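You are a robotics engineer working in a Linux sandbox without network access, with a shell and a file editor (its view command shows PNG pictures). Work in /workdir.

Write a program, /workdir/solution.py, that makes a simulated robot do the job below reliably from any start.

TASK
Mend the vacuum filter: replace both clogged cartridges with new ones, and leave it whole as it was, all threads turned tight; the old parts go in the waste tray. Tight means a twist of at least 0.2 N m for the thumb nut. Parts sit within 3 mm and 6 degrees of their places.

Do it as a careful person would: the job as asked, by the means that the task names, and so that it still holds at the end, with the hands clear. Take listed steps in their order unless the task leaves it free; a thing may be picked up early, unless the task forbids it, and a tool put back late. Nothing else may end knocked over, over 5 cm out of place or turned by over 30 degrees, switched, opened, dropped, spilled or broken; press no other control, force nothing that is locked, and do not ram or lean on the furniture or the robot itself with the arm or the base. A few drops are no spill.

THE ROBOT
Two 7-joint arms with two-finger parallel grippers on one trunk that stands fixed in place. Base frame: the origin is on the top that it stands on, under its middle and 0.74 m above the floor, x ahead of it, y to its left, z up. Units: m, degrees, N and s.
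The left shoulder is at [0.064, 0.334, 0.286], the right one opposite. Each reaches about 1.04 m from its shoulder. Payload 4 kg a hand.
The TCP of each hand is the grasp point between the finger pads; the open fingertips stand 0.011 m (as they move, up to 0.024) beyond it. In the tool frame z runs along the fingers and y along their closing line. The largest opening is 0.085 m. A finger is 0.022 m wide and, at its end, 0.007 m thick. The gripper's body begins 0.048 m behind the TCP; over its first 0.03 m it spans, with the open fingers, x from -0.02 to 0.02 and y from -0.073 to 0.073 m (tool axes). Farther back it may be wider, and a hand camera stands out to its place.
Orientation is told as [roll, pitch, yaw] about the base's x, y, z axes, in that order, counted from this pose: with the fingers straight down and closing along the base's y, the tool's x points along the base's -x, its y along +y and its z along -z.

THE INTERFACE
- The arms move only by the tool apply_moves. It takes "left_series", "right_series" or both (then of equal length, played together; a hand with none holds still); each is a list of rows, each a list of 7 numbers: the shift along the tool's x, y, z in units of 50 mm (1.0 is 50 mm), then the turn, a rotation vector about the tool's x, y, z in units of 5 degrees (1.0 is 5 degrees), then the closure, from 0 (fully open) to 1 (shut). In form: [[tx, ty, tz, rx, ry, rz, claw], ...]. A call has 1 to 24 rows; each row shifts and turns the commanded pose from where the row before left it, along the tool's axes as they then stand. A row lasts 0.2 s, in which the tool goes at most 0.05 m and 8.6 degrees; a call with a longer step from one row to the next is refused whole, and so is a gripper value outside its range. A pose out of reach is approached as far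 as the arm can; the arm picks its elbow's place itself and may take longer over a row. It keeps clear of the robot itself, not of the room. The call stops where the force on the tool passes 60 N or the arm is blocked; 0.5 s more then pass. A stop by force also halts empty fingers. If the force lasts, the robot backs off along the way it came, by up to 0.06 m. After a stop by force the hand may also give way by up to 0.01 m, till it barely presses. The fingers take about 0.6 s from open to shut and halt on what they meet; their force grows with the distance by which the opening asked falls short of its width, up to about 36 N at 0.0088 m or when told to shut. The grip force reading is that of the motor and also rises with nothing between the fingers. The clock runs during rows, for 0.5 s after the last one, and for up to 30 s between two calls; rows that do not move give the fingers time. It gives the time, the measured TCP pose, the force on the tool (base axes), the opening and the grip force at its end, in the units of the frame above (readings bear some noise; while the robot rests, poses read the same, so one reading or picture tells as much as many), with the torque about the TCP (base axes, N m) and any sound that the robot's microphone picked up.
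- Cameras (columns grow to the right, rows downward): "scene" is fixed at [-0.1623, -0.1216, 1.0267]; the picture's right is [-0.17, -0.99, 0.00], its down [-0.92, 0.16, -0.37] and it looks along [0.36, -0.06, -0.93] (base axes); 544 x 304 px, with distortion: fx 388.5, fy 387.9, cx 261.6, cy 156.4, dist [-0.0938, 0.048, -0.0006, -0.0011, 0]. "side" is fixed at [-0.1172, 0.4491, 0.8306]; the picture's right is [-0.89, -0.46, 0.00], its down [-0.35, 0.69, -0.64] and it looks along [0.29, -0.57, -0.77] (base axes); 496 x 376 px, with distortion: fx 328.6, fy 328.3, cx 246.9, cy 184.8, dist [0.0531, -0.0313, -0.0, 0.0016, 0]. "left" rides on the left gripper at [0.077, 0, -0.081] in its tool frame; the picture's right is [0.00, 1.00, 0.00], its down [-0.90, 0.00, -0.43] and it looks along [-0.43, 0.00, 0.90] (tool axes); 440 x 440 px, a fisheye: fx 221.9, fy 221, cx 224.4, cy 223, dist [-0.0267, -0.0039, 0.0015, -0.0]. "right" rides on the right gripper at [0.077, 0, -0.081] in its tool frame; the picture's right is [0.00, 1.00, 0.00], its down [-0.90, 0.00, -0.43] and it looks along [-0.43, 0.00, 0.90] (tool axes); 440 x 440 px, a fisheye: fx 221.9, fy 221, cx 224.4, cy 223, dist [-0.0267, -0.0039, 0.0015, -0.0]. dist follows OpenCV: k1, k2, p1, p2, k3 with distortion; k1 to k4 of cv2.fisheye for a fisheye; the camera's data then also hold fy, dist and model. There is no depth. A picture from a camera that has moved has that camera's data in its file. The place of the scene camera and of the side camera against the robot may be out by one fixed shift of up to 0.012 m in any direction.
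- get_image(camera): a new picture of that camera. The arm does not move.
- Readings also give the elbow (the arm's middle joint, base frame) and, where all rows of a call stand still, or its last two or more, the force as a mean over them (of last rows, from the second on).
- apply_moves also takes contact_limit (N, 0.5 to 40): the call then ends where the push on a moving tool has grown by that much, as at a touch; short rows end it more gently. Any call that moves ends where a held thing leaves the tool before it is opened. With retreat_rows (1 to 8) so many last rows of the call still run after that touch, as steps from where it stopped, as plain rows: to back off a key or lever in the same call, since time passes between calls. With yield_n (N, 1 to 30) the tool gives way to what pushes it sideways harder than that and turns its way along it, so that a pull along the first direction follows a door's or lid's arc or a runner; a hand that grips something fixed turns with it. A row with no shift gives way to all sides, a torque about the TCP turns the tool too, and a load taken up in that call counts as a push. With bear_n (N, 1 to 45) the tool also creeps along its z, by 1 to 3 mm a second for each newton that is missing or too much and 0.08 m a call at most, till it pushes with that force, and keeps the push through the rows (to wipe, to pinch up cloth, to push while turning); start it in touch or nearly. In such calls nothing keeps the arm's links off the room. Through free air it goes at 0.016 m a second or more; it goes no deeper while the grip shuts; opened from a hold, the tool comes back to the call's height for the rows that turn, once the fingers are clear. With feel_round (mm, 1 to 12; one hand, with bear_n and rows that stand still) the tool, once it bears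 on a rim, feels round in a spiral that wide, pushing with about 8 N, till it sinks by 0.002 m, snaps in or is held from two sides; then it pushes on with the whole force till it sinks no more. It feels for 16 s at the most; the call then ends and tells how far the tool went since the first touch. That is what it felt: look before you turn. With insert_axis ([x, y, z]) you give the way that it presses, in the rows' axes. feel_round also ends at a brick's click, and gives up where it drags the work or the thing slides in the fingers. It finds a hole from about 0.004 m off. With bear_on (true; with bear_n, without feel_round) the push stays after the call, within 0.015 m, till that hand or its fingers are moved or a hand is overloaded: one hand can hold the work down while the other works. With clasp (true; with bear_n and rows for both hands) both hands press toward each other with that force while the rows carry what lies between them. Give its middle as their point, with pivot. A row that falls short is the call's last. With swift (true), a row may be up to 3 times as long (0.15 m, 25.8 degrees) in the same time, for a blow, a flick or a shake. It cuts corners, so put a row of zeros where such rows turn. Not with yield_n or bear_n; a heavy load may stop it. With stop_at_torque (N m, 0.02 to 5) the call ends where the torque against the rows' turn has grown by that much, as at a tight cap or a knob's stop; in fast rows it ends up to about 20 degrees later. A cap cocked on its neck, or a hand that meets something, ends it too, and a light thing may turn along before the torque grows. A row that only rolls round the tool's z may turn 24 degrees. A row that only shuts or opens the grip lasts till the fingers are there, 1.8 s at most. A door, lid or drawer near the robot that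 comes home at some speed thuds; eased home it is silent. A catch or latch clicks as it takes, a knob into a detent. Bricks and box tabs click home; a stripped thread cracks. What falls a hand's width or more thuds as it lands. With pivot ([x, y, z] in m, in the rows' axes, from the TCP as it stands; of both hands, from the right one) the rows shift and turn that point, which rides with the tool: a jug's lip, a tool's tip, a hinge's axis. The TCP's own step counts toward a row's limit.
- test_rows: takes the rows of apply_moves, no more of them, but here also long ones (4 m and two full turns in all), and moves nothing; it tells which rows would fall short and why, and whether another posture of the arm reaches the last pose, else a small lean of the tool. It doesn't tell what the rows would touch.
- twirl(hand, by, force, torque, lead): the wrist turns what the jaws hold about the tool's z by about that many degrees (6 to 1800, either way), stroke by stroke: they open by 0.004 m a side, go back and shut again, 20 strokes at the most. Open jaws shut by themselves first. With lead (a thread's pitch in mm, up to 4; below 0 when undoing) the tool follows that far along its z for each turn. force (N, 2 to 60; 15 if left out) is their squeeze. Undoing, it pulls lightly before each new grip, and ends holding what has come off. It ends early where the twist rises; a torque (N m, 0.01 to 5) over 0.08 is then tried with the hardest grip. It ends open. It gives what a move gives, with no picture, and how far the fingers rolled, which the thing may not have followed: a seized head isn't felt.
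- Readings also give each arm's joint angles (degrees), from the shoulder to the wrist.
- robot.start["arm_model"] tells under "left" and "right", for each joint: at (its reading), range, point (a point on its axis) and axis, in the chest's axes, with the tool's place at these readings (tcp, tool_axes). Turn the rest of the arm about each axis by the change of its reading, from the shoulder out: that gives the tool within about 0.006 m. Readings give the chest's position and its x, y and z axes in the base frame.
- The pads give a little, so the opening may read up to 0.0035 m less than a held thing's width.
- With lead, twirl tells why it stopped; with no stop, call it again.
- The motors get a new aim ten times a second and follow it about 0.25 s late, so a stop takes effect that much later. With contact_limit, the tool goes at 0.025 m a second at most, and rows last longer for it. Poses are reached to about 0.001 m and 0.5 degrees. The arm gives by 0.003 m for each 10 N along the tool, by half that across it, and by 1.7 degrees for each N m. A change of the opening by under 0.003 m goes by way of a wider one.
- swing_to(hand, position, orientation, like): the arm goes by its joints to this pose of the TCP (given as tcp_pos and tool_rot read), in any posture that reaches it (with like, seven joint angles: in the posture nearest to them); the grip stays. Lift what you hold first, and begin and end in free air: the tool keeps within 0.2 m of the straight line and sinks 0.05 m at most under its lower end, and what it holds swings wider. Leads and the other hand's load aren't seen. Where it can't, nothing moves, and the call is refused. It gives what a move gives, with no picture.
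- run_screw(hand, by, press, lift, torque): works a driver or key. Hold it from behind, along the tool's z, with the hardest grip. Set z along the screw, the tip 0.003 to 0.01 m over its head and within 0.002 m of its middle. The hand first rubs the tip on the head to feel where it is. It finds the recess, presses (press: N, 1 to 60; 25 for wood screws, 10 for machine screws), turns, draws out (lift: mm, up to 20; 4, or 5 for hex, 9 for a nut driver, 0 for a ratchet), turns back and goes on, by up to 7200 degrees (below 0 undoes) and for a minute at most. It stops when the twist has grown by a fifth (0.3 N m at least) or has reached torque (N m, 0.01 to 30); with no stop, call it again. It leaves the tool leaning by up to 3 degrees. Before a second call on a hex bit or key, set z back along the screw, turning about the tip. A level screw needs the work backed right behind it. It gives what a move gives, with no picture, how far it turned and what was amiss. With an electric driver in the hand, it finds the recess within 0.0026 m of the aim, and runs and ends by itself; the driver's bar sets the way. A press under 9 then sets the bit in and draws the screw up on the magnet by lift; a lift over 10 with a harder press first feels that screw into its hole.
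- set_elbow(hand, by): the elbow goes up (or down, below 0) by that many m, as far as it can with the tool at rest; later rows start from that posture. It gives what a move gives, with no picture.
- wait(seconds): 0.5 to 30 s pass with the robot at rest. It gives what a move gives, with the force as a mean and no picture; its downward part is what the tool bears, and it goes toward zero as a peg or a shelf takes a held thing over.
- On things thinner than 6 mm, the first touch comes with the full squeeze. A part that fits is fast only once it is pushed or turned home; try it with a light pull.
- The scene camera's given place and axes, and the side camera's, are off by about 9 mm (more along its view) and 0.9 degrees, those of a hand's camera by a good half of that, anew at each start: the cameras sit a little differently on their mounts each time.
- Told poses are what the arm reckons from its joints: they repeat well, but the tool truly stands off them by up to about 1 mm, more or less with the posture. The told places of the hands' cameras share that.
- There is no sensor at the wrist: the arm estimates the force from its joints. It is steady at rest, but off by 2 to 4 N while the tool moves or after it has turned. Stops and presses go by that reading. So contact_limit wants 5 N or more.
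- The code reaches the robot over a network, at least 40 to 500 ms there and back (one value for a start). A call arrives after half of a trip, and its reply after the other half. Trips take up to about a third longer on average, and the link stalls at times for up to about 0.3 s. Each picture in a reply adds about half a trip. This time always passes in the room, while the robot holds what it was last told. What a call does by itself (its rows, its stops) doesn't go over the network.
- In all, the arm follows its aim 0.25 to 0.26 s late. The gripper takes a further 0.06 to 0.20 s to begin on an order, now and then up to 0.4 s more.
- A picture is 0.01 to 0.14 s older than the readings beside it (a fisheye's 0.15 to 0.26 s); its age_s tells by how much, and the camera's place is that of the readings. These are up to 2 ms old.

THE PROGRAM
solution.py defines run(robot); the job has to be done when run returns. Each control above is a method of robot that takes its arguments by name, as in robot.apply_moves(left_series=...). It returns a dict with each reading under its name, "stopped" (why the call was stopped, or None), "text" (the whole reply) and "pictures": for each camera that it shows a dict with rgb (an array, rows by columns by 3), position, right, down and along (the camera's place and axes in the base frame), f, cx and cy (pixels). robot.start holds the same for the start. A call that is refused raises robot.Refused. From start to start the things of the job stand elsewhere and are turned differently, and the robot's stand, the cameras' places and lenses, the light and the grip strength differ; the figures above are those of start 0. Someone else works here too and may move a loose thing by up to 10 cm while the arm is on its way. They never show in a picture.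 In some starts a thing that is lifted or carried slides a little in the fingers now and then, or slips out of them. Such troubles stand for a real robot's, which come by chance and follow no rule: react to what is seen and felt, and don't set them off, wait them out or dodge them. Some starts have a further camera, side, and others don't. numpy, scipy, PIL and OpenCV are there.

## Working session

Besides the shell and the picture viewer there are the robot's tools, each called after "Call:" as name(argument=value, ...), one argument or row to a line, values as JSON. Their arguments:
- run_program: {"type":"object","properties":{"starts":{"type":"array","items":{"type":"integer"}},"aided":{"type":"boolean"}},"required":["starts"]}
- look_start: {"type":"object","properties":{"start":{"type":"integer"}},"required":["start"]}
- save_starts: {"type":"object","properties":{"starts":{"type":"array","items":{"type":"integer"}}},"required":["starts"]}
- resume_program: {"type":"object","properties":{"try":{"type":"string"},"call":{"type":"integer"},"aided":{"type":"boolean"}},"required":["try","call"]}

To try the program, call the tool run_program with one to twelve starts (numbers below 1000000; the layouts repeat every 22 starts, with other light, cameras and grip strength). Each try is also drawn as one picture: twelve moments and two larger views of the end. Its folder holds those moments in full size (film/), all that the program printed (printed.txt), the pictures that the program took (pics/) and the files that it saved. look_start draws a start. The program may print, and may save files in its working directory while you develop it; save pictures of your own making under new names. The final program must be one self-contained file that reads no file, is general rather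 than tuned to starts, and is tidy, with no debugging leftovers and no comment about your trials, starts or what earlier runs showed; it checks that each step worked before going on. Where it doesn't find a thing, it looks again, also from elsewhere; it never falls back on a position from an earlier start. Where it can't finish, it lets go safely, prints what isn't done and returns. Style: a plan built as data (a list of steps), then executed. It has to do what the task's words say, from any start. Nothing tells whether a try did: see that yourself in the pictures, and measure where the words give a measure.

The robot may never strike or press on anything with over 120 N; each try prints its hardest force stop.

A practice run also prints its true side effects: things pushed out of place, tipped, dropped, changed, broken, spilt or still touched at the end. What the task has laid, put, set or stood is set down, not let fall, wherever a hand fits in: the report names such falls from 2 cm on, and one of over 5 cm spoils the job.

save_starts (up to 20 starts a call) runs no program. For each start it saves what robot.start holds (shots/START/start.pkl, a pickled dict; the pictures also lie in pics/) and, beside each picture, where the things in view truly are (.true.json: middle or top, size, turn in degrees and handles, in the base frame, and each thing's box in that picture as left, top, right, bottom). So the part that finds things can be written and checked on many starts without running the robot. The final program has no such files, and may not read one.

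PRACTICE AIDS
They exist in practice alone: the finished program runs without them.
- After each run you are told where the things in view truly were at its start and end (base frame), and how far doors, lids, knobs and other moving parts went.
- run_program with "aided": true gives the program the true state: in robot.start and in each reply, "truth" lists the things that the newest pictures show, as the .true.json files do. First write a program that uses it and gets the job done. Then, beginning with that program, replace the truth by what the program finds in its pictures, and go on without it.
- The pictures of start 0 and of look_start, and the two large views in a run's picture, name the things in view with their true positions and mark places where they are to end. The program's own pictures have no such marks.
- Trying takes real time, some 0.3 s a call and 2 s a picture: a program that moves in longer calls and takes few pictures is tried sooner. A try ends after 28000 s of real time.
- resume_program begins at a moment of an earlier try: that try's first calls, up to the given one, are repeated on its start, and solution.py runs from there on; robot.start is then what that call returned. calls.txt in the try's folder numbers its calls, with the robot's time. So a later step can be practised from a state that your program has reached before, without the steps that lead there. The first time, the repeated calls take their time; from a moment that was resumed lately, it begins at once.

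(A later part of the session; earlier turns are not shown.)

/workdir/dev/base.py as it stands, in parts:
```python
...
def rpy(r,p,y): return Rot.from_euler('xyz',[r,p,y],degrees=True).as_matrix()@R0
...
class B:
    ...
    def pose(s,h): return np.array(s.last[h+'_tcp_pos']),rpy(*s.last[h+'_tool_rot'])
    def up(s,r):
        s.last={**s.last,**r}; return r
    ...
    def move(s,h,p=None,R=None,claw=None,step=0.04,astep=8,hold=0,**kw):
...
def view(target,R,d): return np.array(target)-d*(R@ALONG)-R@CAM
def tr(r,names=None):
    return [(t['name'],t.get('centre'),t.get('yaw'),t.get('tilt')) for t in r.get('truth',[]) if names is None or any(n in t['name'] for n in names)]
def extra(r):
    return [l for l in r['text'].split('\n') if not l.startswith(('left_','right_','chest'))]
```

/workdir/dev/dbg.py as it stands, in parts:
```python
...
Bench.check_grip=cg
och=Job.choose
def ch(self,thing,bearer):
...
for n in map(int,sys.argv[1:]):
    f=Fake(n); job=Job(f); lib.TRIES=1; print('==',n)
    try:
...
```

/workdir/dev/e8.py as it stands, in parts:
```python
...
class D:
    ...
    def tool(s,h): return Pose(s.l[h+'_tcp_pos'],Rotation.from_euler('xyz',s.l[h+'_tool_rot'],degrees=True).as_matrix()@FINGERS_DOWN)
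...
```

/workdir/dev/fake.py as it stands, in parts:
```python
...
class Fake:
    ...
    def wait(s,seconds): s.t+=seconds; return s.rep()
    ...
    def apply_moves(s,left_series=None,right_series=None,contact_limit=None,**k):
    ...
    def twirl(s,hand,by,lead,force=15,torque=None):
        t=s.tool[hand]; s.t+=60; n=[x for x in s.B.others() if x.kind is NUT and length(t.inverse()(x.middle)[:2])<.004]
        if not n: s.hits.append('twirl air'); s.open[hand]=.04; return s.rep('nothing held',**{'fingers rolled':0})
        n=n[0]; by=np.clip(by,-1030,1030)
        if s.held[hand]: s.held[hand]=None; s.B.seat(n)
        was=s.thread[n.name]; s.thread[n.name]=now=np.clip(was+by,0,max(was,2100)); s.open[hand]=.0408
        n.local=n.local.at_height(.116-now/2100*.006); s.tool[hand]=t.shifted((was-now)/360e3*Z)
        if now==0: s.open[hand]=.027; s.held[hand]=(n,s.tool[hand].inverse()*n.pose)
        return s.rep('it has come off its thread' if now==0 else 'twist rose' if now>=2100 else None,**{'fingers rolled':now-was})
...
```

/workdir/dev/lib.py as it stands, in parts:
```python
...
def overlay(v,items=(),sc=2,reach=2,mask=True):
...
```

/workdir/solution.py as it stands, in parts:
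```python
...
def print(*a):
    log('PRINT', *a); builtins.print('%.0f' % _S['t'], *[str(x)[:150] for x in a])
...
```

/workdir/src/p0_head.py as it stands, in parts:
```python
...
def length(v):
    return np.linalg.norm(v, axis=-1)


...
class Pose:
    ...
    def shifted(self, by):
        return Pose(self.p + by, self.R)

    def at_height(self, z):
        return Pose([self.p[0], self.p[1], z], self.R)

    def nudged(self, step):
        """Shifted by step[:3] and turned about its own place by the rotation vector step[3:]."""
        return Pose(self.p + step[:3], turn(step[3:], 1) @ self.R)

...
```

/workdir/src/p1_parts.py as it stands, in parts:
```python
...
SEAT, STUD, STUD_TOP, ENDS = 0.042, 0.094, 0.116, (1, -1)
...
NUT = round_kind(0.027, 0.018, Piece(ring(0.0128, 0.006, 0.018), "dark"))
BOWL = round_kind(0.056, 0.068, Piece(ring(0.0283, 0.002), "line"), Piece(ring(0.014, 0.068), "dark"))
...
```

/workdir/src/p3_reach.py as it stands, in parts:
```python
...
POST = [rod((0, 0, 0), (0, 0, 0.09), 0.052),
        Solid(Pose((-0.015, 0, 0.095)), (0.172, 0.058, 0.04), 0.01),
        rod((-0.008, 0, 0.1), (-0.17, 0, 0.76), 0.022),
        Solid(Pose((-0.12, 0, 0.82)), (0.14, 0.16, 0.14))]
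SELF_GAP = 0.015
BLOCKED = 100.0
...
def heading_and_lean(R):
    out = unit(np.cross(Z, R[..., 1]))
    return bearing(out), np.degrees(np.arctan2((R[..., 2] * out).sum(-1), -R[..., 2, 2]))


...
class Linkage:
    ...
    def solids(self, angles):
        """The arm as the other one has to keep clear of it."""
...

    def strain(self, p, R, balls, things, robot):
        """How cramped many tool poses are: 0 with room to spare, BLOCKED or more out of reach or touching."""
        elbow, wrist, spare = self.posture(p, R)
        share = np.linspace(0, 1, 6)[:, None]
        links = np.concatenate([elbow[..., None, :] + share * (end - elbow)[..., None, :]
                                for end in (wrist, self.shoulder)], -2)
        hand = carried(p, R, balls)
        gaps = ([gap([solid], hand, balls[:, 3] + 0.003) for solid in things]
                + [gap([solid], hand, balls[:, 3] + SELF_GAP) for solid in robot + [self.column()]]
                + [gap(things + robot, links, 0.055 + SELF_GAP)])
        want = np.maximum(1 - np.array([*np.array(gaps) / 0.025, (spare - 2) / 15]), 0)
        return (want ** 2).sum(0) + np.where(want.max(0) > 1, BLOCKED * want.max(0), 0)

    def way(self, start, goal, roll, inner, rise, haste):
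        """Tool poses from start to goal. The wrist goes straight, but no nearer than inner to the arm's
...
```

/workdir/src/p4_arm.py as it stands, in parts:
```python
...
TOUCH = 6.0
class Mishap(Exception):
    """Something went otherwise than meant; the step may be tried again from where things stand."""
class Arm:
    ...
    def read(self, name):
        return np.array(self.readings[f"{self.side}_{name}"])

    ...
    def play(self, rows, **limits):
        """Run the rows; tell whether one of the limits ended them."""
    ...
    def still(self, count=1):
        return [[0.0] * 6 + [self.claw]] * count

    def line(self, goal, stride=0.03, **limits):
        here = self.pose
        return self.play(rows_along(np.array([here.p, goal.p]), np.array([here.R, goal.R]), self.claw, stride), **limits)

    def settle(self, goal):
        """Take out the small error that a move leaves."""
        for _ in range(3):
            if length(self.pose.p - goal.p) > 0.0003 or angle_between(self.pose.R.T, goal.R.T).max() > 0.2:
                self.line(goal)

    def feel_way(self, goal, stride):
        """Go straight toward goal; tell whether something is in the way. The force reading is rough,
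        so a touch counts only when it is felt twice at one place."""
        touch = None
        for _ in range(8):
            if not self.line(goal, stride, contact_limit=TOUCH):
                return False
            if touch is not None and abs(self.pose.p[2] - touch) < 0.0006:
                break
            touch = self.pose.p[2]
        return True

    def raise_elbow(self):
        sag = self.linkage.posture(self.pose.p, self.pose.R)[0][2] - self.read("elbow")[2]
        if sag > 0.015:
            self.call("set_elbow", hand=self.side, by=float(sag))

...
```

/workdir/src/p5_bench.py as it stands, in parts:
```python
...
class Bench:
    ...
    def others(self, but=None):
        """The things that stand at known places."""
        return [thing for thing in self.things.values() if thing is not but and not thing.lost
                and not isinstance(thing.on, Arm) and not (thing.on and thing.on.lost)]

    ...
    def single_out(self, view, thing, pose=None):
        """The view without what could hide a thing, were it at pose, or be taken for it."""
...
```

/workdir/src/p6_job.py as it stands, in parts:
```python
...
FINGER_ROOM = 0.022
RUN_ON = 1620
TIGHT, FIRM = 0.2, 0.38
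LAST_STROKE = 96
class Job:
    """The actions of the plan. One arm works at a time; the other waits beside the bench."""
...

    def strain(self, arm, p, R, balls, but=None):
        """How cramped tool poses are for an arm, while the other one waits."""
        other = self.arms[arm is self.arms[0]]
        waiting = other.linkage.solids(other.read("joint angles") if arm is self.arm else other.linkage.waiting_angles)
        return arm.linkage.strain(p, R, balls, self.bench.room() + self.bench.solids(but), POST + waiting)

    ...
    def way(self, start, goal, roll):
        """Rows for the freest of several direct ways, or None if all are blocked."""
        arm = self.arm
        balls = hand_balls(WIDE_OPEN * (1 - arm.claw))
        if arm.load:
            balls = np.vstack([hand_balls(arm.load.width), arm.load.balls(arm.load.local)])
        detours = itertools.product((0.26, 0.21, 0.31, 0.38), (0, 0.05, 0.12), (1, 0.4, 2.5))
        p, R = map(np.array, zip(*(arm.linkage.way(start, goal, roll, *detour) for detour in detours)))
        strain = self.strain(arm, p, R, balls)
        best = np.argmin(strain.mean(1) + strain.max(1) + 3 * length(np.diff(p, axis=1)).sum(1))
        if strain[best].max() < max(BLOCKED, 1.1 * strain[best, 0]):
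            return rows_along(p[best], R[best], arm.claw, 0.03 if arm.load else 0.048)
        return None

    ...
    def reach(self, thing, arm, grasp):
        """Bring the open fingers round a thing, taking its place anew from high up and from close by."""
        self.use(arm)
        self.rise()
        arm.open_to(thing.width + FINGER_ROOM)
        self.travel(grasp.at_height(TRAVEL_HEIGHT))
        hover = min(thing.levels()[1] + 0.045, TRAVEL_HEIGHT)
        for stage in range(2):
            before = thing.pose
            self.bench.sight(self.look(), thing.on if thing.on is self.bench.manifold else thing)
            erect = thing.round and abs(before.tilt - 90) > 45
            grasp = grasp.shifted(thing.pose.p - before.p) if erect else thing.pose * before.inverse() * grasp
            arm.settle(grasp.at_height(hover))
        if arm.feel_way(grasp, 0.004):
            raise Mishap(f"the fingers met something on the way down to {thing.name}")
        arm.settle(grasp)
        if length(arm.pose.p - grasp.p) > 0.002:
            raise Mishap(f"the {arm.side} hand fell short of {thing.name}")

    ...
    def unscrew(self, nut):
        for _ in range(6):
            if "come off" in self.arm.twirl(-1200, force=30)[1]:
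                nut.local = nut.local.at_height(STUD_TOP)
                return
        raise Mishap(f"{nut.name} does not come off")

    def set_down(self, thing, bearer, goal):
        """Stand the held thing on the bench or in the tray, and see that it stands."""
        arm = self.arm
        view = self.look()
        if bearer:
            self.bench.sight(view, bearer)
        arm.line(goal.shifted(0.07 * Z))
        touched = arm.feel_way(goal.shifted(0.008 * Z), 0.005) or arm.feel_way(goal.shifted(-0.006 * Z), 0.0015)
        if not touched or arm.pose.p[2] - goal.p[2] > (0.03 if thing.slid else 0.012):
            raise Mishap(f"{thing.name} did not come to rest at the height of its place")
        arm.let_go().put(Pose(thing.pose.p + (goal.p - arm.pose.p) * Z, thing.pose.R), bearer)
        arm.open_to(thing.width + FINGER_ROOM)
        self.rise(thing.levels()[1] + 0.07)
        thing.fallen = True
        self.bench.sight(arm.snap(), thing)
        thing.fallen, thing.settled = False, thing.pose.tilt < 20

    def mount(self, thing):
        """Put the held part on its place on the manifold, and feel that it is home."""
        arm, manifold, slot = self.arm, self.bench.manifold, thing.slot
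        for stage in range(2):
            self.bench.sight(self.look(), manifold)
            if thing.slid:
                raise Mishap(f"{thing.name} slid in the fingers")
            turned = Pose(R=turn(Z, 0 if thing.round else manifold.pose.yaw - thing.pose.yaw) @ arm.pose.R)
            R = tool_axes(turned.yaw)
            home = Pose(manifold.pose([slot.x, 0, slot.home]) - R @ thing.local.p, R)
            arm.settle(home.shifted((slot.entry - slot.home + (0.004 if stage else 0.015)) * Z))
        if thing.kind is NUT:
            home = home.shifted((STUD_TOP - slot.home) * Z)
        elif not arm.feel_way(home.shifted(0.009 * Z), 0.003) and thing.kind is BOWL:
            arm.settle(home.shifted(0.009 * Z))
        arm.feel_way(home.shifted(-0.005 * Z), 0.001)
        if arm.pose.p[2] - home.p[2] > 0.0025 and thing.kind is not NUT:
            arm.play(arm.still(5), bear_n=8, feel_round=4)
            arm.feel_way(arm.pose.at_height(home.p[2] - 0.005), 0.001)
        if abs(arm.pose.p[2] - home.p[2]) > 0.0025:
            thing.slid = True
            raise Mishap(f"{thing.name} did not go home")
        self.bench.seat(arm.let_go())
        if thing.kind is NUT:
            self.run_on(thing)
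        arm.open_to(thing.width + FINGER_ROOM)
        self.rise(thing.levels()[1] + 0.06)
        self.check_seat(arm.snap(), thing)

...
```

```bash
cd /workdir; for s in 2 5 9; do grep -h "GRIP\|twirl\|DETECT" runs/012_start$s/log.txt | cut -c1-230; done; grep -l feel_round dev/e*.py; for r in 008 009 010; do echo == $r; wc -l runs/${r}_start1/printed.txt; done; cat dev/e6.py | tail -50
```

```text
   17.8     DETECT manifold True at [0.1435 0.1358 0.058 ] tilt 0 ERR [-5.5  4.8 -0. ] yaw 0.9 ttilt 0
   17.8     DETECT leaflet True at [0.3475 0.0792 0.1325] tilt 0 ERR [-7.5  3.2 -0.5] yaw 0.6 ttilt 0
   45.4     DETECT new cartridge 1 True at [ 0.0013 -0.0923  0.028 ] tilt 0 ERR [ 3.3  0.7 -0. ] yaw 0.0 ttilt 0
   45.4     DETECT new cartridge 2 True at [ 0.1583 -0.1593  0.028 ] tilt 0 ERR [2.3 1.7 0. ] yaw 0.0 ttilt 0
   45.4     DETECT tray False 
   54.6     DETECT leaflet False 
   54.6     DETECT tray True at [0.2255 0.4337 0.015 ] tilt 0 ERR [-1.5  3.7  0. ] yaw 0.6 ttilt 0
  187.5    #55 twirl hand=left by=-1200 lead=-1.0 force=30 -> [0.1253, 0.0405, 0.1398] [-0.8, 0.2, -40.1] [0.1, -0.5, -0.8] [-0.25, -0.22, -0.03] 0.0387 ['fingers rolled: -800.0', 'strokes: 5'] 
  261.6    #56 twirl hand=left by=-1200 lead=-1.0 force=30 -> [0.1251, 0.0402, 0.141] [-0.4, -0.2, -40.6] [-0.7, -1.3, -2.1] [-0.03, -0.24, -0.15] 0.0376 ['fingers rolled: -720.0', 'strokes: 5'] 
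  316.1    #57 twirl hand=left by=-1200 lead=-1.0 force=30 -> [0.1237, 0.0408, 0.147] [0.3, -0.4, -40.4] [-1.2, -2.1, -1.0] [0.04, -0.22, -0.22] 0.0248 ['fingers rolled: -540.0', 'strokes: 4', 'stopped: it has come off its thread 
  330.2     GRIP nut 1 match 0.63 seen 0.28 d 3.3 slid True at [ 0.0715 -0.1463  0.1787] tilt 0 ERR [ 3.5 -1.3 -4.3] yaw 0.0 ttilt 0 | before at [ 0.0685 -0.1449  0.1787] tilt 0 ERR [ 0.5  0.1 -4.3] yaw 0.0 ttilt 0
   15.8     DETECT manifold True at [0.1802 0.1055 0.058 ] tilt 0 ERR [ 2.2  3.5 -0. ] yaw -0.3 ttilt 0
   15.8     DETECT leaflet True at [0.3926 0.0149 0.1325] tilt 0 ERR [-0.4 -2.1 -0.5] yaw -0.9 ttilt 0
   43.7     DETECT new cartridge 1 True at [ 0.157  -0.1224  0.028 ] tilt 0 ERR [-1.   3.6  0. ] yaw 0.0 ttilt 0
   43.7     DETECT new cartridge 2 True at [ 0.1966 -0.198   0.028 ] tilt 0 ERR [-2.4  3.  -0. ] yaw 0.0 ttilt 0
   43.7     DETECT tray True at [0.2802 0.3569 0.015 ] tilt 0 ERR [ 5.2  3.9 -0. ] yaw -1.9 ttilt 0
  168.2    #45 twirl hand=left by=-1200 lead=-1.0 force=30 -> [0.1942, 0.0087, 0.1411] [-0.4, 0.4, -45.6] [-0.6, 2.2, -0.8] [-0.71, 0.27, -0.04] 0.0404 ['fingers rolled: -930.0', 'strokes: 6'] 
  238.6    #46 twirl hand=left by=-1200 lead=-1.0 force=30 -> [0.194, 0.0089, 0.143] [0.0, -0.2, -45.7] [0.4, 0.2, 0.0] [-0.49, 0.32, -0.08] 0.04 ['fingers rolled: -720.0', 'strokes: 5'] 
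  290.8    #47 twirl hand=left by=-1200 lead=-1.0 force=30 -> [0.1939, 0.009, 0.1488] [-0.2, 0.1, -45.8] [0.9, 1.3, -1.9] [-0.55, 0.45, -0.08] 0.026 ['fingers rolled: -540.0', 'strokes: 4', 'stopped: it has come off its thread and
  303.9     GRIP nut 1 match 0.58 seen 0.41 d 4.6 slid True at [ 0.2329 -0.097   0.1766] tilt 0 ERR [ 3.9 -1.  -4.4] yaw 0.0 ttilt 1 | before at [ 0.2286 -0.0958  0.1766] tilt 0 ERR [-0.4  0.2 -4.4] yaw 0.0 ttilt 1
   15.3     DETECT manifold True at [0.1583 0.0181 0.058 ] tilt 0 ERR [-4.7  2.1 -0. ] yaw 0.5 ttilt 0
   15.3     DETECT leaflet True at [0.4113 0.047  0.1325] tilt 0 ERR [-5.7  2.  -0.5] yaw -0.3 ttilt 0
   43.3     DETECT new cartridge 1 True at [ 0.034  -0.1459  0.028 ] tilt 0 ERR [ 1.   2.1 -0. ] yaw 0.0 ttilt 0
   43.3     DETECT new cartridge 2 True at [ 0.0776 -0.2345  0.028 ] tilt 0 ERR [0.6 1.5 0. ] yaw 0.0 ttilt 0
   43.3     DETECT tray True at [0.2163 0.3262 0.015 ] tilt 0 ERR [-0.7  5.2 -0. ] yaw 0.1 ttilt 0
  173.7    #49 twirl hand=left by=-1200 lead=-1.0 force=30 -> [0.1605, -0.078, 0.1402] [-1.1, 0.0, -89.7] [-0.7, -1.5, 0.4] [0.35, -0.28, 0.06] 0.0408 ['fingers rolled: -900.0', 'strokes: 6'] 
  243.5    #50 twirl hand=left by=-1200 lead=-1.0 force=30 -> [0.1602, -0.0786, 0.1433] [-0.1, 0.1, -59.7] [-0.2, -1.4, -1.5] [0.3, -0.19, 0.04] 0.0408 ['fingers rolled: -750.0', 'strokes: 5'] 
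  294.3    #51 twirl hand=left by=-1200 lead=-1.0 force=30 -> [0.16, -0.0792, 0.1493] [-0.1, -0.1, -59.6] [-0.6, -0.7, -1.3] [0.34, -0.4, 0.02] 0.0269 ['fingers rolled: -540.0', 'strokes: 4', 'stopped: it has come off its thread a
  307.6     GRIP nut 1 match 0.42 seen 0.45 d 3.4 slid True at [ 0.1833 -0.1781  0.1759] tilt 0 ERR [ 2.3 -2.1 -4.1] yaw 0.0 ttilt 0 | before at [ 0.1803 -0.1764  0.1759] tilt 0 ERR [-0.7 -0.4 -4.1] yaw 0.0 ttilt 0
== 008
26 runs/008_start1/printed.txt
== 009
20 runs/009_start1/printed.txt
== 010
21 runs/010_start1/printed.txt
def run(robot):
    b=B(robot); h='right'; b.claw[h]=0.5
    b.up(robot.wait(seconds=0.5))
    def T(): return [(t['centre'],t['yaw']) for t in b.last['truth'] if t['name'] in('thumb nut','filter manifold')][:2]
    r=b.up(robot.twirl(hand=h,by=720,lead=1.0,force=20,torque=0.25)); b.st(h,'tw'); print(extra(r)); print(T())
    def rows(rr,**k):
        r=b.up(robot.apply_moves(right_series=rr,**k)); l=b.last
        print(l['t'],l['right_tcp_pos'],l['right_tool_rot'],l['right_force'],l['right_ft_torque'],l['right_opening'],T(),(r['stopped'] or '')[:60],[x for x in extra(r)[1:] if 'allow' not in x and 'stopped' not in x])
    Z=[0]*6
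    rows([Z+[.52]]*3); rows([Z+[.52]]*3)
    rows([Z+[1]]*3); rows([Z+[1]]*3)
    for i in range(7):
        rows([[0,0,0,0,0,0.4,1]]+[Z+[1]]*3)
    for i in range(3):
        rows([[0,0,0,0,0,1,1]]+[Z+[1]]*3)
    rows([Z+[1]]*3)
    rows([Z+[.52]]*3); rows([Z+[.52]]*3)
```

```bash
cd /workdir; cat dev/e5.py | cut -c1-220; cat runs/008_start1/printed.txt | cut -c1-250; cat runs/010_start1/printed.txt | cut -c1-200; cat dev/base.py | cut -c1-200; tail -3 runs/008_start1/calls.txt
```

```text
def run(robot):
    b=B(robot); h='right'; b.claw[h]=1.0
    def exact(p,R=None):
        b.move(h,p,R,step=0.02); b.move(h,p,R,hold=1)
    r=b.swing('left',[0.15,0.66,0.36],rpy(0,0,-105),like=[-75,10,0,85,0,85,0]); print(r['t'],r['left_tcp_pos'],r['left_joint angles'],extra(r))
    N=np.array([0.1694,0.1145]); R=rpy(0,0,60)
    b.move(h,[*N,0.17],R,hold=2); b.shot(h,'p0'); print(tr(b.last,['nut']),b.last['right_tcp_pos'])
    for d in ([0.003,0],[0.0015,0],[-0.0015,0],[0,0.0015],[0,-0.0015],[0,0]):
        exact([*(N+d),0.149],R)
        r=b.move(h,[*(N+d),0.136],R,contact_limit=6,step=0.001); b.st(h,str(d)); print(tr(b.last,['nut'])[0])
        if d!=[0,0]: b.move(h,[*(N+d),0.149],R)
    r=b.up(robot.twirl(hand=h,by=1800,lead=1.0,force=20,torque=0.3)); b.st(h,'tw'); print(extra(r)); print(tr(b.last,['nut','manif']))
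    r=b.up(robot.twirl(hand=h,by=900,lead=1.0,force=20,torque=0.3)); b.st(h,'tw'); print(extra(r)); print(tr(b.last,['nut','manif']))
    b.shot(h,'p1')
232.4 [0.15, 0.6601, 0.36] [-68.6, 3.9, 7.0, 92.7, -0.6, 83.5, 0.4] ['t: 232.4']
[('thumb nut', [0.169, 0.114, 0.148], 150.0, 2), ('thumb nut', [0.218, -0.067, 0.119], -75.0, 0)] [0.1693, 0.1141, 0.1697]
STOP stopped in row 8 (right hand): the force on the tool changed by as much as was asked; the commanded pose now lies on the row's line, as far along as the tool got
[0.003, 0] t 239.2 [0.1722, 0.115, 0.1465] [-0.2, 0.1, 59.7] F [0.5, 0.3, 0.4] T [0.07, 0.15, -0.13] o 0.0268 39.8 stopped in row 8 (right hand): the force on the tool changed by as much as was asked; the commanded pose now lies on the row's line, as
('thumb nut', [0.172, 0.115, 0.125], 150.0, 1)
STOP stopped in row 8 (right hand): the force on the tool changed by as much as was asked; the commanded pose now lies on the row's line, as far along as the tool got
[0.0015, 0] t 244.2 [0.17, 0.1149, 0.1459] [-0.5, 0.2, 59.7] F [0.2, 0.3, 0.1] T [0.07, -0.12, -0.05] o 0.0268 40.0 stopped in row 8 (right hand): the force on the tool changed by as much as was asked; the commanded pose now lies on the row's line, a
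('thumb nut', [0.17, 0.115, 0.125], 149.0, 0)
STOP stopped in row 8 (right hand): the force on the tool changed by as much as was asked; the commanded pose now lies on the row's line, as far along as the tool got
[-0.0015, 0] t 249.2 [0.1697, 0.1144, 0.1466] [-0.1, 0.0, 59.7] F [3.5, -0.5, -0.3] T [0.18, -0.05, 0.16] o 0.0268 39.6 stopped in row 8 (right hand): the force on the tool changed by as much as was asked; the commanded pose now lies on the row's lin
('thumb nut', [0.169, 0.114, 0.125], 149.0, 2)
STOP stopped in row 3 (right hand): the force on the tool changed by as much as was asked; the commanded pose now lies on the row's line, as far along as the tool got
[0, 0.0015] t 253.4 [0.17, 0.1153, 0.1478] [0.0, 0.2, 60.1] F [0.5, 0.5, 1.0] T [-0.03, 0.18, 0.05] o 0.0268 39.8 stopped in row 3 (right hand): the force on the tool changed by as much as was asked; the commanded pose now lies on the row's line, as 
('thumb nut', [0.169, 0.115, 0.126], 150.0, 1)
STOP stopped in row 5 (right hand): the force on the tool changed by as much as was asked; the commanded pose now lies on the row's line, as far along as the tool got
[0, -0.0015] t 257.9 [0.1697, 0.114, 0.1472] [0.0, 0.2, 60.0] F [-0.7, 0.6, 1.2] T [0.02, -0.28, 0.16] o 0.0268 39.7 stopped in row 5 (right hand): the force on the tool changed by as much as was asked; the commanded pose now lies on the row's line, 
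('thumb nut', [0.169, 0.114, 0.126], 150.0, 5)
STOP stopped in row 4 (right hand): the force on the tool changed by as much as was asked; the commanded pose now lies on the row's line, as far along as the tool got
[0, 0] t 262.4 [0.1696, 0.1146, 0.1466] [0.0, 0.1, 60.0] F [0.1, 0.0, 0.7] T [-0.05, 0.03, 0.11] o 0.0268 39.6 stopped in row 4 (right hand): the force on the tool changed by as much as was asked; the commanded pose now lies on the row's line, as far
('thumb nut', [0.169, 0.115, 0.125], 150.0, 2)
tw t 327.5 [0.17, 0.1144, 0.1441] [0.3, 0.2, 109.4] F [-1.4, -7.1, -1.6] T [1.18, -0.01, 0.1] o 0.0408 0.1 None None
['t: 327.5', 'fingers rolled: 1030.0', 'strokes: 6']
[('filter manifold', [0.194, 0.024, 0.058], -75.0, 0), ('thumb nut', [0.169, 0.115, 0.122], -160.0, 0), ('thumb nut', [0.218, -0.067, 0.119], -75.0, 0)]
tw t 386.8 [0.1696, 0.1141, 0.1416] [0.8, 0.0, 69.3] F [-2.0, -6.9, 0.1] T [1.19, -0.24, 0.15] o 0.0408 0.0 None None
['t: 386.8', 'fingers rolled: 760.0', 'strokes: 5']
[('filter manifold', [0.194, 0.024, 0.058], -75.0, 0), ('thumb nut', [0.169, 0.115, 0.12], 160.0, 0), ('thumb nut', [0.218, -0.067, 0.119], -75.0, 0)]
160.1 [0.19, 0.16, 0.18, 0.16, 0.12] 0.0408 [([0.194, 0.024, 0.058], -75.0), ([0.17, 0.115, 0.119], -169.0)]  []
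160.4 [0.13, 0.52, 0.34, 0.55, 0.51] 0.026 [([0.194, 0.024, 0.058], -75.0), ([0.17, 0.115, 0.119], -169.0)]  []
150.7 [0.27, 0.24, 0.2, 0.13, 0.31] 0.0268 [([0.194, 0.024, 0.058], -75.0), ([0.17, 0.115, 0.119], -172.0)]  []
140.5 [0.21, 0.26, 0.24, 0.39, 0.37] 0.0268 [([0.194, 0.024, 0.058], -75.0), ([0.169, 0.115, 0.119], -172.0)]  []
130.2 [0.11, -0.18, -0.08, -0.04, -0.04] 0.0264 [([0.194, 0.024, 0.058], -75.0), ([0.169, 0.115, 0.119], -172.0)]  []
120.8 [0.39, 0.25, 0.28, 0.13, 0.39] 0.0248 [([0.194, 0.024, 0.058], -75.0), ([0.169, 0.115, 0.119], -172.0)]  []
111.3 [0.82, 0.55, 0.59, 0.27, 0.43] 0.0256 [([0.193, 0.024, 0.058], -75.0), ([0.169, 0.115, 0.119], -177.0)]  []
100.8 [0.32, 0.17, 0.39, 0.41, 0.02] 0.0264 [([0.194, 0.024, 0.058], -75.0), ([0.169, 0.115, 0.119], -178.0)]  []
90.7 [0.35, 0.3, 0.0, 0.14, 0.44] 0.0268 [([0.194, 0.024, 0.058], -75.0), ([0.169, 0.115, 0.119], -179.0)]  []
80.2 [0.16, 0.28, -0.05, -0.08, 0.0] 0.0264 [([0.194, 0.024, 0.058], -75.0), ([0.169, 0.115, 0.119], -179.0)]  []
70.2 [0.36, -0.04, 0.19, 0.07, -0.12] 0.0252 [([0.194, 0.024, 0.058], -75.0), ([0.169, 0.115, 0.119], -179.0)]  []
61.0 [0.68, 0.37, 0.32, 0.65, 0.19] 0.026 [([0.194, 0.024, 0.058], -75.0), ([0.169, 0.115, 0.119], -179.0)]  []
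50.8 [0.23, -0.02, 0.15, -0.16, 0.38] 0.0268 [([0.194, 0.024, 0.058], -75.0), ([0.17, 0.115, 0.119], -180.0)]  []
40.4 [0.28, 0.2, -0.24, -0.35, 0.03] 0.0268 [([0.194, 0.024, 0.058], -75.0), ([0.17, 0.115, 0.119], -180.0)]  []
40.3 [0.06, -0.23, -0.05, -0.23, 0.2] 0.0268 [([0.194, 0.024, 0.058], -75.0), ([0.17, 0.115, 0.119], -180.0)]  ["right hand out of reach, approached as far as the arm can: row 1 (row 1: the arm would 
40.2 [0.38, 0.27, -0.24, -0.17, 0.15] 0.0268 [([0.194, 0.024, 0.058], -75.0), ([0.17, 0.115, 0.119], -180.0)]  ["right hand out of reach, approached as far as the arm can: row 1 (row 1: the arm would 
40.2 [0.05, 0.07, 0.05, 0.0, -0.01] 0.0408 [([0.194, 0.024, 0.058], -75.0), ([0.17, 0.115, 0.119], -179.0)]  []
40.2 [-0.01, -0.01, 0.03, 0.01, 0.03] 0.0408 [([0.194, 0.024, 0.058], -75.0), ([0.17, 0.115, 0.119], -179.0)]  ["right hand out of reach, approached as far as the arm can: row 1 (row 1: the arm would 
40.2 [0.04, 0.05, 0.07, 0.05, 0.03] 0.0408 [([0.194, 0.024, 0.058], -75.0), ([0.17, 0.115, 0.119], -179.0)]  ["right hand out of reach, approached as far as the arm can: row 1 (row 1: the arm would me
50.0 [0.04, 0.03, 0.04, 0.01, 0.0] 0.0408 [([0.194, 0.024, 0.058], -75.0), ([0.17, 0.115, 0.119], -179.0)]  []
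60.4 [0.14, 0.11, 0.12, 0.1, 0.11] 0.0408 [([0.194, 0.024, 0.058], -75.0), ([0.17, 0.115, 0.119], -179.0)]  []
import numpy as np, cv2, pickle, time
from scipy.spatial.transform import Rotation as Rot
R0=np.diag([-1.,1,-1])
def rpy(r,p,y): return Rot.from_euler('xyz',[r,p,y],degrees=True).as_matrix()@R0
def to_rpy(R): return Rot.from_matrix(R@R0).as_euler('xyz',degrees=True)
class B:
    def __init__(s,robot):
        s.r=robot; s.last=robot.start; s.claw={'left':0.,'right':0.}; s.n=0
    def pose(s,h): return np.array(s.last[h+'_tcp_pos']),rpy(*s.last[h+'_tool_rot'])
    def up(s,r):
        s.last={**s.last,**r}; return r
    def st(s,h,tag=''):
        l=s.last; print(tag,'t',l['t'],l[h+'_tcp_pos'],l[h+'_tool_rot'],'F',l[h+'_force'],'T',l[h+'_ft_torque'],'o',l[h+'_opening'],l[h+'_grasp_force'],l.get('stopped'),l.get('sound'))
    def move(s,h,p=None,R=None,claw=None,step=0.04,astep=8,hold=0,**kw):
        p0,Ra=s.pose(h)
        p=p0 if p is None else np.array(p,float); R=Ra if R is None else R
        if claw is not None: s.claw[h]=claw
        rv=Rot.from_matrix(Ra.T@R).as_rotvec()
        n=int(max(1,np.ceil(np.linalg.norm(p-p0)/step),np.ceil(np.degrees(np.linalg.norm(rv))/astep)))
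        rows=[]
        for i in range(n):
            Ri=Ra@Rot.from_rotvec(rv*i/n).as_matrix()
            rows.append([*(Ri.T@(p-p0)/n/0.05),*(np.degrees(rv)/n/5),s.claw[h]])
        rows+=[[0]*6+[s.claw[h]]]*hold
        for i in range(0,len(rows),24):
            r=s.up(s.r.apply_moves(**{h+'_series':[[float(x) for x in w] for w in rows[i:i+24]]},**kw))
            if r['stopped']: print('STOP',r['stopped']); break
        return r
    def swing(s,h,p,R,**kw):
        return s.up(s.r.swing_to(hand=h,position=[float(x) for x in p],orientation=[float(x) for x in to_rpy(R)],**kw))
    def shot(s,c,name=None):
        r=s.r.get_image(camera=c); s.up(r); pic=r['pictures'][c]
        if name: pickle.dump({'pic':pic,'st':{k:v for k,v in s.last.items() if k!='pictures'}},open(name+'.pkl','wb'))
        return pic
CAM=np.array([0.077,0,-0.081]); ALONG=np.array([-0.43,0,0.903])
def view(target,R,d): return np.array(target)-d*(R@ALONG)-R@CAM
def tr(r,names=None):
    return [(t['name'],t.get('centre'),t.get('yaw'),t.get('tilt')) for t in r.get('truth',[]) if names is None or any(n in t['name'] for n in names)]
def extra(r):
    return [l for l in r['text'].split('\n') if not l.startswith(('left_','right_','chest'))]
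50 327.5 s twirl
51 386.8 s twirl
52 386.9 s get_image
```

```bash
cd /workdir; grep -n "swing\|get_image" runs/008_start1/calls.txt | tail -4; cat > dev/e9.py <<'E'
def run(robot):
    b=B(robot); h='right'; b.claw[h]=1.0
    b.up(robot.wait(seconds=0.5))
    def exact(p,R=None):
        b.move(h,p,R,step=0.02); b.move(h,p,R,hold=1)
    def show(tag,r):
        l=b.last; print(tag,l['t'],l['right_tcp_pos'],l['right_tool_rot'],l['right_force'],l['right_opening'],[x[1:] for x in tr(l,['nut','manif'])[:2]],[x[:150] for x in extra(r)[1:] if 'allow' not in x and 'stopped in row' not in x])
    N=np.array([0.1694,0.1145]); R=rpy(0,0,60)
    for d in ([0,0],[0.003,0],[0,-0.0025],[-0.002,0.002]):
        exact([*(N+d),0.149],R)
        r=b.up(robot.apply_moves(right_series=[[0]*6+[1]]*5,bear_n=8,feel_round=4)); show(str(d),r)
        b.move(h,[*b.pose(h)[0][:2],0.149],R)
    exact([*N,0.149],R); r=b.move(h,[*N,0.136],R,contact_limit=6,step=0.001); show('on',r)
    print(b.last['right_joint angles'],[v for k,v in b.last.items() if 'allow' in k])
    def rows(rr,**k): return b.up(robot.apply_moves(right_series=rr,**k))
    t0=time.time()
    for i in range(4):
        n=5 if i==0 else 10
        show('fwd',rows([[0,0,22/360/50,0,0,4.4,1]]*n))
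        rows([[0]*6+[.52]]*2)
        show('back',rows([[0,0,0,0,0,-4.4,.52]]*10))
        show('shut',rows([[0]*6+[1]]*2))
    print(time.time()-t0)
E
cat dev/base.py dev/e9.py > solution.py
```

```text
23:23 223.7 s get_image
24:24 232.4 s swing_to
26:26 234.7 s get_image
52:52 386.9 s get_image
```

Call:
resume_program(
  try="008_start1",
  call=26,
  aided=true,
)

```text
start 1: the program ran to its end; ended at 342 s after 36 calls; force stops 0; side effects: twin nut is still touched; picture: runs/013_start1/film.png
truly, at the start (base frame, m): filter manifold middle [0.194, 0.024, 0.058], turned -75.0 degrees; new cartridge middle [0.02, -0.117, 0.028], turned -103.0 degrees; filter bowl middle [0.183, 0.064, 0.064], turned -75.0 degrees; new cartridge middle [0.137, -0.267, 0.028], turned -70.0 degrees; filter bowl middle [0.205, -0.017, 0.064], turned -75.0 degrees; filter yoke middle [0.194, 0.024, 0.104], turned -75.0 degrees; thumb nut middle [0.169, 0.114, 0.119], turned -75.0 degrees; thumb nut middle [0.218, -0.067, 0.119], turned -75.0 degrees; clogged cartridge middle [0.183, 0.064, 0.063], turned -75.0 degrees; clogged cartridge middle [0.205, -0.017, 0.063], turned -75.0 degrees; waste tray top [0.189, 0.34, 0.004], turned -82.0 degrees; leaflet middle [0.41, 0.088, 0.133], turned -92.0 degrees; door lever middle [0.464, 0.761, 0.281], turned to -0.0 degrees (shut 0.0, open 40.0); waste tray middle [0.189, 0.34, 0.015], turned -82.0 degrees
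truly, at the end (base frame, m): filter manifold middle [0.19, 0.024, 0.058], turned -76.0 degrees; new cartridge middle [0.02, -0.117, 0.028], turned -103.0 degrees; filter bowl middle [0.179, 0.065, 0.064], turned -76.0 degrees; new cartridge middle [0.137, -0.267, 0.028], turned -70.0 degrees; filter bowl middle [0.199, -0.017, 0.064], turned -76.0 degrees; filter yoke middle [0.189, 0.024, 0.104], turned -76.0 degrees; thumb nut middle [0.167, 0.115, 0.123], turned 85.0 degrees; thumb nut middle [0.212, -0.067, 0.119], turned -76.0 degrees; clogged cartridge middle [0.18, 0.064, 0.063], turned -76.0 degrees; clogged cartridge middle [0.199, -0.017, 0.063], turned -76.0 degrees; waste tray top [0.189, 0.34, 0.004], turned -82.0 degrees; leaflet middle [0.41, 0.088, 0.133], turned -92.0 degrees; waste tray middle [0.189, 0.34, 0.015], turned -82.0 degrees; door lever middle [0.464, 0.761, 0.281], turned to -0.0 degrees (shut 0.0, open 40.0)
truly, parts that move: door lever turns from 0 (shut) to 40 (open) degrees: -0 at the start, -0 to -0 on the way, -0 at the end
68 [([0.19, 0.023, 0.058], -76.0, 0), ([0.168, 0.114, 0.125], 149.0, 0)] ['the right tool went since the first touch: [-0.0001, -0.0003, -0.0001]']
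STOP stopped in row 10 (right hand): the force on the tool changed by as much as was asked; the commanded pose now lies on the row's line, as far along as the tool got
on 302.0 [0.17, 0.1153, 0.1443] [-0.1, -0.3, 59.5] [0.7, -0.7, 0.4] 0.0268 [([0.191, 0.024, 0.058], -77.0, 0), ([0.17, 0.115, 0.125], 146.0, 0)] []
[41.6, 44.0, -58.0, 97.0, 41.7, 63.0, 126.9] [[360.0, -70.0]]
fwd 304.0 [0.1698, 0.115, 0.144] [0.0, -0.4, -50.4] [0.1, -2.9, -2.8] 0.0268 [([0.191, 0.024, 0.058], -77.0, 0), ([0.17, 0.115, 0.124], 36.0, 0)] []
back 309.5 [0.1679, 0.1127, 0.1433] [-0.2, 0.2, 136.2] [2.5, 3.6, 0.6] 0.0408 [([0.191, 0.024, 0.058], -77.0, 0), ([0.17, 0.115, 0.124], 36.0, 0)] ['right hand out of reach, approached as far as the arm can: row 9 (row 9: joint 6, 7 at its end (1 is at the shoulder); short by 0.002 m and 11.0 degre']
shut 310.8 [0.1692, 0.1141, 0.144] [-0.2, 0.1, 136.1] [5.0, 8.0, -0.2] 0.026 [([0.19, 0.024, 0.058], -76.0, 0), ([0.168, 0.115, 0.124], 32.0, 0)] []
fwd 314.3 [0.168, 0.1158, 0.1436] [0.1, 0.6, -84.1] [-3.8, -4.1, -2.5] 0.026 [([0.19, 0.024, 0.058], -76.0, 0), ([0.168, 0.115, 0.124], 171.0, 0)] []
back 319.3 [0.1687, 0.1137, 0.1421] [-0.2, 0.2, 136.1] [-0.1, 1.8, 1.2] 0.0408 [([0.19, 0.024, 0.058], -76.0, 0), ([0.168, 0.115, 0.124], 171.0, 0)] []
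shut 320.8 [0.1688, 0.1142, 0.1424] [-0.3, 0.2, 136.4] [1.6, 5.9, 1.1] 0.0264 [([0.19, 0.024, 0.058], -76.0, 0), ([0.168, 0.115, 0.124], 170.0, 0)] []
fwd 324.2 [0.168, 0.1159, 0.1419] [0.2, 0.5, -83.7] [-2.4, -2.8, -2.0] 0.0264 [([0.19, 0.024, 0.058], -76.0, 0), ([0.168, 0.115, 0.123], -51.0, 0)] []
back 330.0 [0.1683, 0.1131, 0.1414] [-0.2, 0.3, 136.4] [1.4, 2.2, 1.6] 0.0412 [([0.19, 0.024, 0.058], -76.0, 0), ([0.168, 0.115, 0.123], -51.0, 0)] []
shut 331.3 [0.1687, 0.1142, 0.1411] [-0.4, 0.3, 136.4] [3.0, 4.9, 1.7] 0.0268 [([0.19, 0.024, 0.058], -76.0, 0), ([0.167, 0.115, 0.123], -52.0, 0)] []
fwd 334.8 [0.1678, 0.1161, 0.1412] [0.0, 0.7, -83.9] [-4.4, -2.4, -3.9] 0.0264 [([0.19, 0.024, 0.058], -76.0, 0), ([0.168, 0.115, 0.123], 87.0, 0)] []
back 340.7 [0.1679, 0.1131, 0.1409] [-0.1, 0.3, 136.4] [0.8, 3.5, 0.8] 0.0412 [([0.19, 0.024, 0.058], -76.0, 0), ([0.168, 0.115, 0.123], 86.0, 0)] []
shut 342.1 [0.1685, 0.1141, 0.141] [-0.4, 0.3, 136.2] [2.5, 5.3, 0.5] 0.0268 [([0.19, 0.024, 0.058], -76.0, 0), ([0.167, 0.115, 0.123], 85.0, 0)] []
43.03321385383606
```

```bash
cd /workdir; head -8 runs/013_start1/printed.txt | cut -c1-400
```

```text
[0, 0] 255.5 [0.1676, 0.1144, 0.1452] [0.2, -0.2, 59.2] [-3.6, 4.8, 1.8] 0.0268 [([0.191, 0.023, 0.058], -75.0, 0), ([0.167, 0.114, 0.125], 149.0, 0)] ['the right tool went since the first touch: [-0.0022, -0.0007, -0.0005]']
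[0.003, 0] 275.7 [0.1738, 0.1163, 0.1445] [0.1, -0.3, 58.7] [0.6, 5.2, 2.6] 0.0268 [([0.192, 0.024, 0.058], -78.0, 0), ([0.173, 0.116, 0.125], 148.0, 0)] ['the right tool went since the first touch: [0.0013, 0.0009, -0.0006]']
[0, -0.0025] 286.1 [0.1685, 0.1136, 0.1443] [-0.1, -0.2, 60.0] [3.6, 2.3, 0.0] 0.0268 [([0.19, 0.022, 0.058], -77.0, 0), ([0.168, 0.114, 0.125], 149.0, 0)] ['the right tool went since the first touch: [-0.0008, 0.0017, -0.0008]']
[-0.002, 0.002] 296.4 [0.1681, 0.1143, 0.1442] [0.1, -0.7, 59.6] [3.1, 3.0, -0.2] 0.0268 [([0.19, 0.023, 0.058], -76.0, 0), ([0.168, 0.114, 0.125], 149.0, 0)] ['the right tool went since the first touch: [-0.0001, -0.0003, -0.0001]']
STOP stopped in row 10 (right hand): the force on the tool changed by as much as was asked; the commanded pose now lies on the row's line, as far along as the tool got
on 302.0 [0.17, 0.1153, 0.1443] [-0.1, -0.3, 59.5] [0.7, -0.7, 0.4] 0.0268 [([0.191, 0.024, 0.058], -77.0, 0), ([0.17, 0.115, 0.125], 146.0, 0)] []
[41.6, 44.0, -58.0, 97.0, 41.7, 63.0, 126.9] [[360.0, -70.0]]
fwd 304.0 [0.1698, 0.115, 0.144] [0.0, -0.4, -50.4] [0.1, -2.9, -2.8] 0.0268 [([0.191, 0.024, 0.058], -77.0, 0), ([0.17, 0.115, 0.124], 36.0, 0)] []
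```

```bash
cd /workdir; python3 - <<'E'
import re
def sub(f,a,b,n=1):
    s=open(f).read(); assert s.count(a)>=1,(f,a); open(f,'w').write(s.replace(a,b) if n==0 else s.replace(a,b,n))
open('dev/ed.py','w').write('''def sub(f,a,b):
    import glob
    f=glob.glob('/workdir/src/'+f+'*.py')[0] if len(f)==2 else f
    s=open(f).read(); assert s.count(a)==1,(f,s.count(a),a); open(f,'w').write(s.replace(a,b))
def between(f,a,z,b):
    import glob
    f=glob.glob('/workdir/src/'+f+'*.py')[0] if len(f)==2 else f
    s=open(f).read(); assert s.count(a)==1,(f,s.count(a),a); i=s.index(a); j=s.index(z,i+len(a)) if z else len(s); open(f,'w').write(s[:i]+b+s[j:])
''')
E
cd dev; python3 - <<'E'
from ed import *
between('p4','    def settle(self, goal):','    def raise_elbow','''    def settle(self, goal):
        """Go straight to goal, then halve what error is left: the joints overshoot in tiny steps."""
        self.line(goal)
        for _ in range(3):
            here = self.pose
            error = np.r_[goal.p - here.p, Rotation.from_matrix(goal.R @ here.R.T).as_rotvec(degrees=True)]
            if length(error[:3]) > 0.0005 or length(error[3:]) > 0.4:
                self.line(here.nudged(error / 2))

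    def feel_down(self, height, stride):
        """Go straight down to a height; tell whether something is in the way. The force reading is
        rough, so a touch counts only when it is felt twice at one place."""
        touch = None
        for _ in range(8):
            if not self.line(self.pose.at_height(height), stride, contact_limit=TOUCH):
                return False
            if touch is not None and abs(self.pose.p[2] - touch) < 0.0006:
                break
            touch = self.pose.p[2]
        return True

''')
sub('p6','''        if arm.feel_way(grasp, 0.004):
            raise Mishap(f"the fingers met something on the way down to {thing.name}")
        arm.settle(grasp)
        if length(arm.pose.p - grasp.p) > 0.002:''','''        if arm.feel_down(grasp.p[2], 0.004):
            raise Mishap(f"the fingers met something on the way down to {thing.name}")
        arm.settle(grasp)
        if length(arm.pose.p - grasp.p) > 0.0025:''')
sub('p6','nut.local = nut.local.at_height(STUD_TOP)','nut.local = nut.local.at_height(STUD_TOP + TRIAL_PULL)')
sub('p6','RUN_ON = 1620\n','RUN_ON, TRIAL_PULL = 1620, 0.004\n')
sub('p6','arm.feel_way(goal.shifted(0.008 * Z), 0.005) or arm.feel_way(goal.shifted(-0.006 * Z), 0.0015)','arm.feel_down(goal.p[2] + 0.008, 0.005) or arm.feel_down(goal.p[2] - 0.012, 0.0015)')
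between('p6','''        if thing.kind is NUT:
            home = home.shifted''','''        if abs(arm.pose.p[2] - home.p[2]) > 0.0025:''','''        rest = home.p[2] + (STUD_TOP - slot.home) * (thing.kind is NUT)
        if thing.kind is not NUT and not arm.feel_down(rest + 0.009, 0.003) and thing.kind is BOWL:
            arm.settle(home.shifted(0.009 * Z))
        arm.feel_down(rest - 0.008, 0.001)
        if arm.pose.p[2] - rest > 0.002 or thing.kind is NUT:
            arm.play(arm.still(5), bear_n=8, feel_round=4)
''')
sub('p6','if abs(arm.pose.p[2] - home.p[2]) > 0.0025:','if not -0.005 < arm.pose.p[2] - rest < 0.002:')
sub('fake.py',"if now==0: s.open[hand]=.027;","if now==0: n.local=n.local.at_height(.12); s.tool[hand]=s.tool[hand].shifted(.005*Z); s.open[hand]=.027;")
E
(python3 dbg.py 14 20 > /tmp/a.txt 2>&1 & python3 dbg.py 7 17 > /tmp/b.txt 2>&1; wait); cat /tmp/a.txt /tmp/b.txt
```

```text
== 14
  choose new cartridge 2 [ 0.115  -0.2343  0.    ] manifold None
the right hand has no free way [0.142  0.2165 0.2   ] [-60.   0.] [0.1418 0.217  0.2   ] [30.  0.]
    20 [0.14 0.22 0.2 ] ['oth1 ball12 0.012']
    24 [0.14 0.22 0.2 ] ['oth1 ball12 0.010']
    28 [0.14 0.22 0.2 ] ['oth1 ball12 0.010']
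    32 [0.14 0.22 0.2 ] ['oth1 ball12 0.012']
tighten the second thumb nut [('manifold', [0.182, 0.132]), ('leaflet', [0.405, 0.233]), ('tray', [0.209, 0.426])]
== 20
  choose new cartridge 1 [-0.0638 -0.3025  0.    ] manifold None
the left hand has no free way [ 0.1497 -0.1349  0.2   ] [-120.   -0.] [-0.0563 -0.2192  0.2   ] [-165.    0.]
    24 [-0.  -0.2  0.2] ['oth1 ball12 0.009']
    28 [-0.03 -0.21  0.2 ] ['oth1 ball12 -0.003']
fit the second new cartridge [('manifold', [0.146, -0.093]), ('leaflet', [0.328, -0.167]), ('tray', [0.126, 0.165]), ('yoke', [0.292, 0.208]), ('nut 1', [0.02, -0.176]), ('nut 2', [0.036, -0.112]), ('bowl 1', [0.228, 0.096]), ('bowl 2', [0.212, 0.288]), ('new cartridge 2', [-0.056, -0.219])]
== 7
unscrew the first thumb nut: new cartridge 2 has been moved
unscrew the first thumb nut [('manifold', [0.173, -0.049]), ('leaflet', [0.412, -0.057]), ('tray', [0.217, 0.232]), ('new cartridge 1', [0.155, -0.334]), ('new cartridge 2', [0.14, -0.27])]
== 17
  choose new cartridge 2 [ 0.1594 -0.3494  0.    ] manifold None
fit the second new cartridge: new cartridge 2 is not where it was
fit the second new cartridge [('manifold', [0.162, -0.076]), ('leaflet', [0.383, -0.146]), ('tray', [0.312, 0.187]), ('yoke', [0.116, 0.176]), ('nut 1', [0.212, -0.24]), ('nut 2', [0.036, -0.112]), ('bowl 1', [0.196, 0.128]), ('bowl 2', [0.02, 0.16])]
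```

```bash
cd /workdir/dev; python3 - <<'E'
from ed import *
sub('p3','SELF_GAP = 0.015','SELF_GAP = 0.008')
sub('p3','def strain(self, p, R, balls, things, robot):','def strain(self, p, R, balls, things, robot, margin):')
sub('p3','balls[:, 3] + SELF_GAP) for','balls[:, 3] + margin) for')
sub('p3','0.055 + SELF_GAP)','0.06 + margin)')
sub('p6','def strain(self, arm, p, R, balls, but=None):','def strain(self, arm, p, R, balls, but=None, margin=SELF_GAP):')
sub('p6','self.bench.solids(but), POST + waiting)','self.bench.solids(but), POST + waiting, margin)')
sub('p6','strain = self.strain(arm, p, R, balls)\n','strain = self.strain(arm, p, R, balls, margin=0.0)\n')
s=open('dbg.py').read()
s=s.replace("lib.TRIES=1;","lib.TRIES=int(os.environ.get('TR',1));").replace("och=Job.choose","""osi=Bench.sight
def si(self,view,thing):
    P=thing.pose
    try: osi(self,view,thing)
    except Mishap:
        print('  sight',thing.name,P.p,view.tool.p,np.round(heading_and_lean(view.tool.R))); cv2.imwrite('v/b.png',overlay(self.single_out(view,thing,P),[(thing.kind.outline,P)])); raise
Bench.sight=si
ono=Bench.notice
def no(self,view):
    P={t.name:t.pose for t in self.others()}; r=ono(self,view)
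    for n in r:
        t=self.things[n]; print('  notice',n,ps(P[n]),ps(t.pose)); cv2.imwrite(f'v/n_{n[:3]}.png',overlay(self.single_out(view,t),[(t.kind.outline,P[n]),(t.kind.outline,t.pose)]))
    return r
Bench.notice=no
och=Job.choose""")
open('dbg.py','w').write(s)
E
(TR=2 python3 dbg.py 7 > /tmp/a.txt 2>&1 & python3 dbg.py 17 > /tmp/b.txt 2>&1; wait); cat /tmp/a.txt /tmp/b.txt
```

```text
== 7
  notice new cartridge 2 (0.1512 -0.2285 0.0000 yaw 0.44 tilt 0.0) (0.1398 -0.2697 0.0000 yaw 0.36 tilt 0.0)
unscrew the first thumb nut: new cartridge 2 has been moved
  choose new cartridge 1 [ 0.155  -0.3339  0.    ] manifold None
  notice leaflet (0.4117 -0.0566 0.0000 yaw -88.65 tilt 0.0) (0.4130 -0.2493 0.0000 yaw -78.77 tilt 0.0)
fit the first new cartridge: leaflet has been moved
  choose new cartridge 2 [ 0.1398 -0.2697  0.    ] manifold None
  sight new cartridge 2 [ 0.372  0.032 -0.   ] [0.372 0.032 0.126] [ 75. -30.]
fit the second new cartridge: new cartridge 2 is not where it was
fit the second new cartridge: new cartridge 2 is nowhere to be seen
fit the second new cartridge [('manifold', [0.173, -0.049]), ('leaflet', [0.413, -0.249]), ('tray', [0.217, 0.232]), ('yoke', [0.1, -0.192]), ('nut 1', [0.244, -0.224]), ('nut 2', [0.068, -0.112]), ('bowl 1', [0.26, -0.304]), ('bowl 2', [0.244, 0.064])]
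== 17
  choose new cartridge 2 [ 0.1594 -0.3494  0.    ] manifold None
nut 2 is tight: 0.43 N m
nut 1 is tight: 0.43 N m
```

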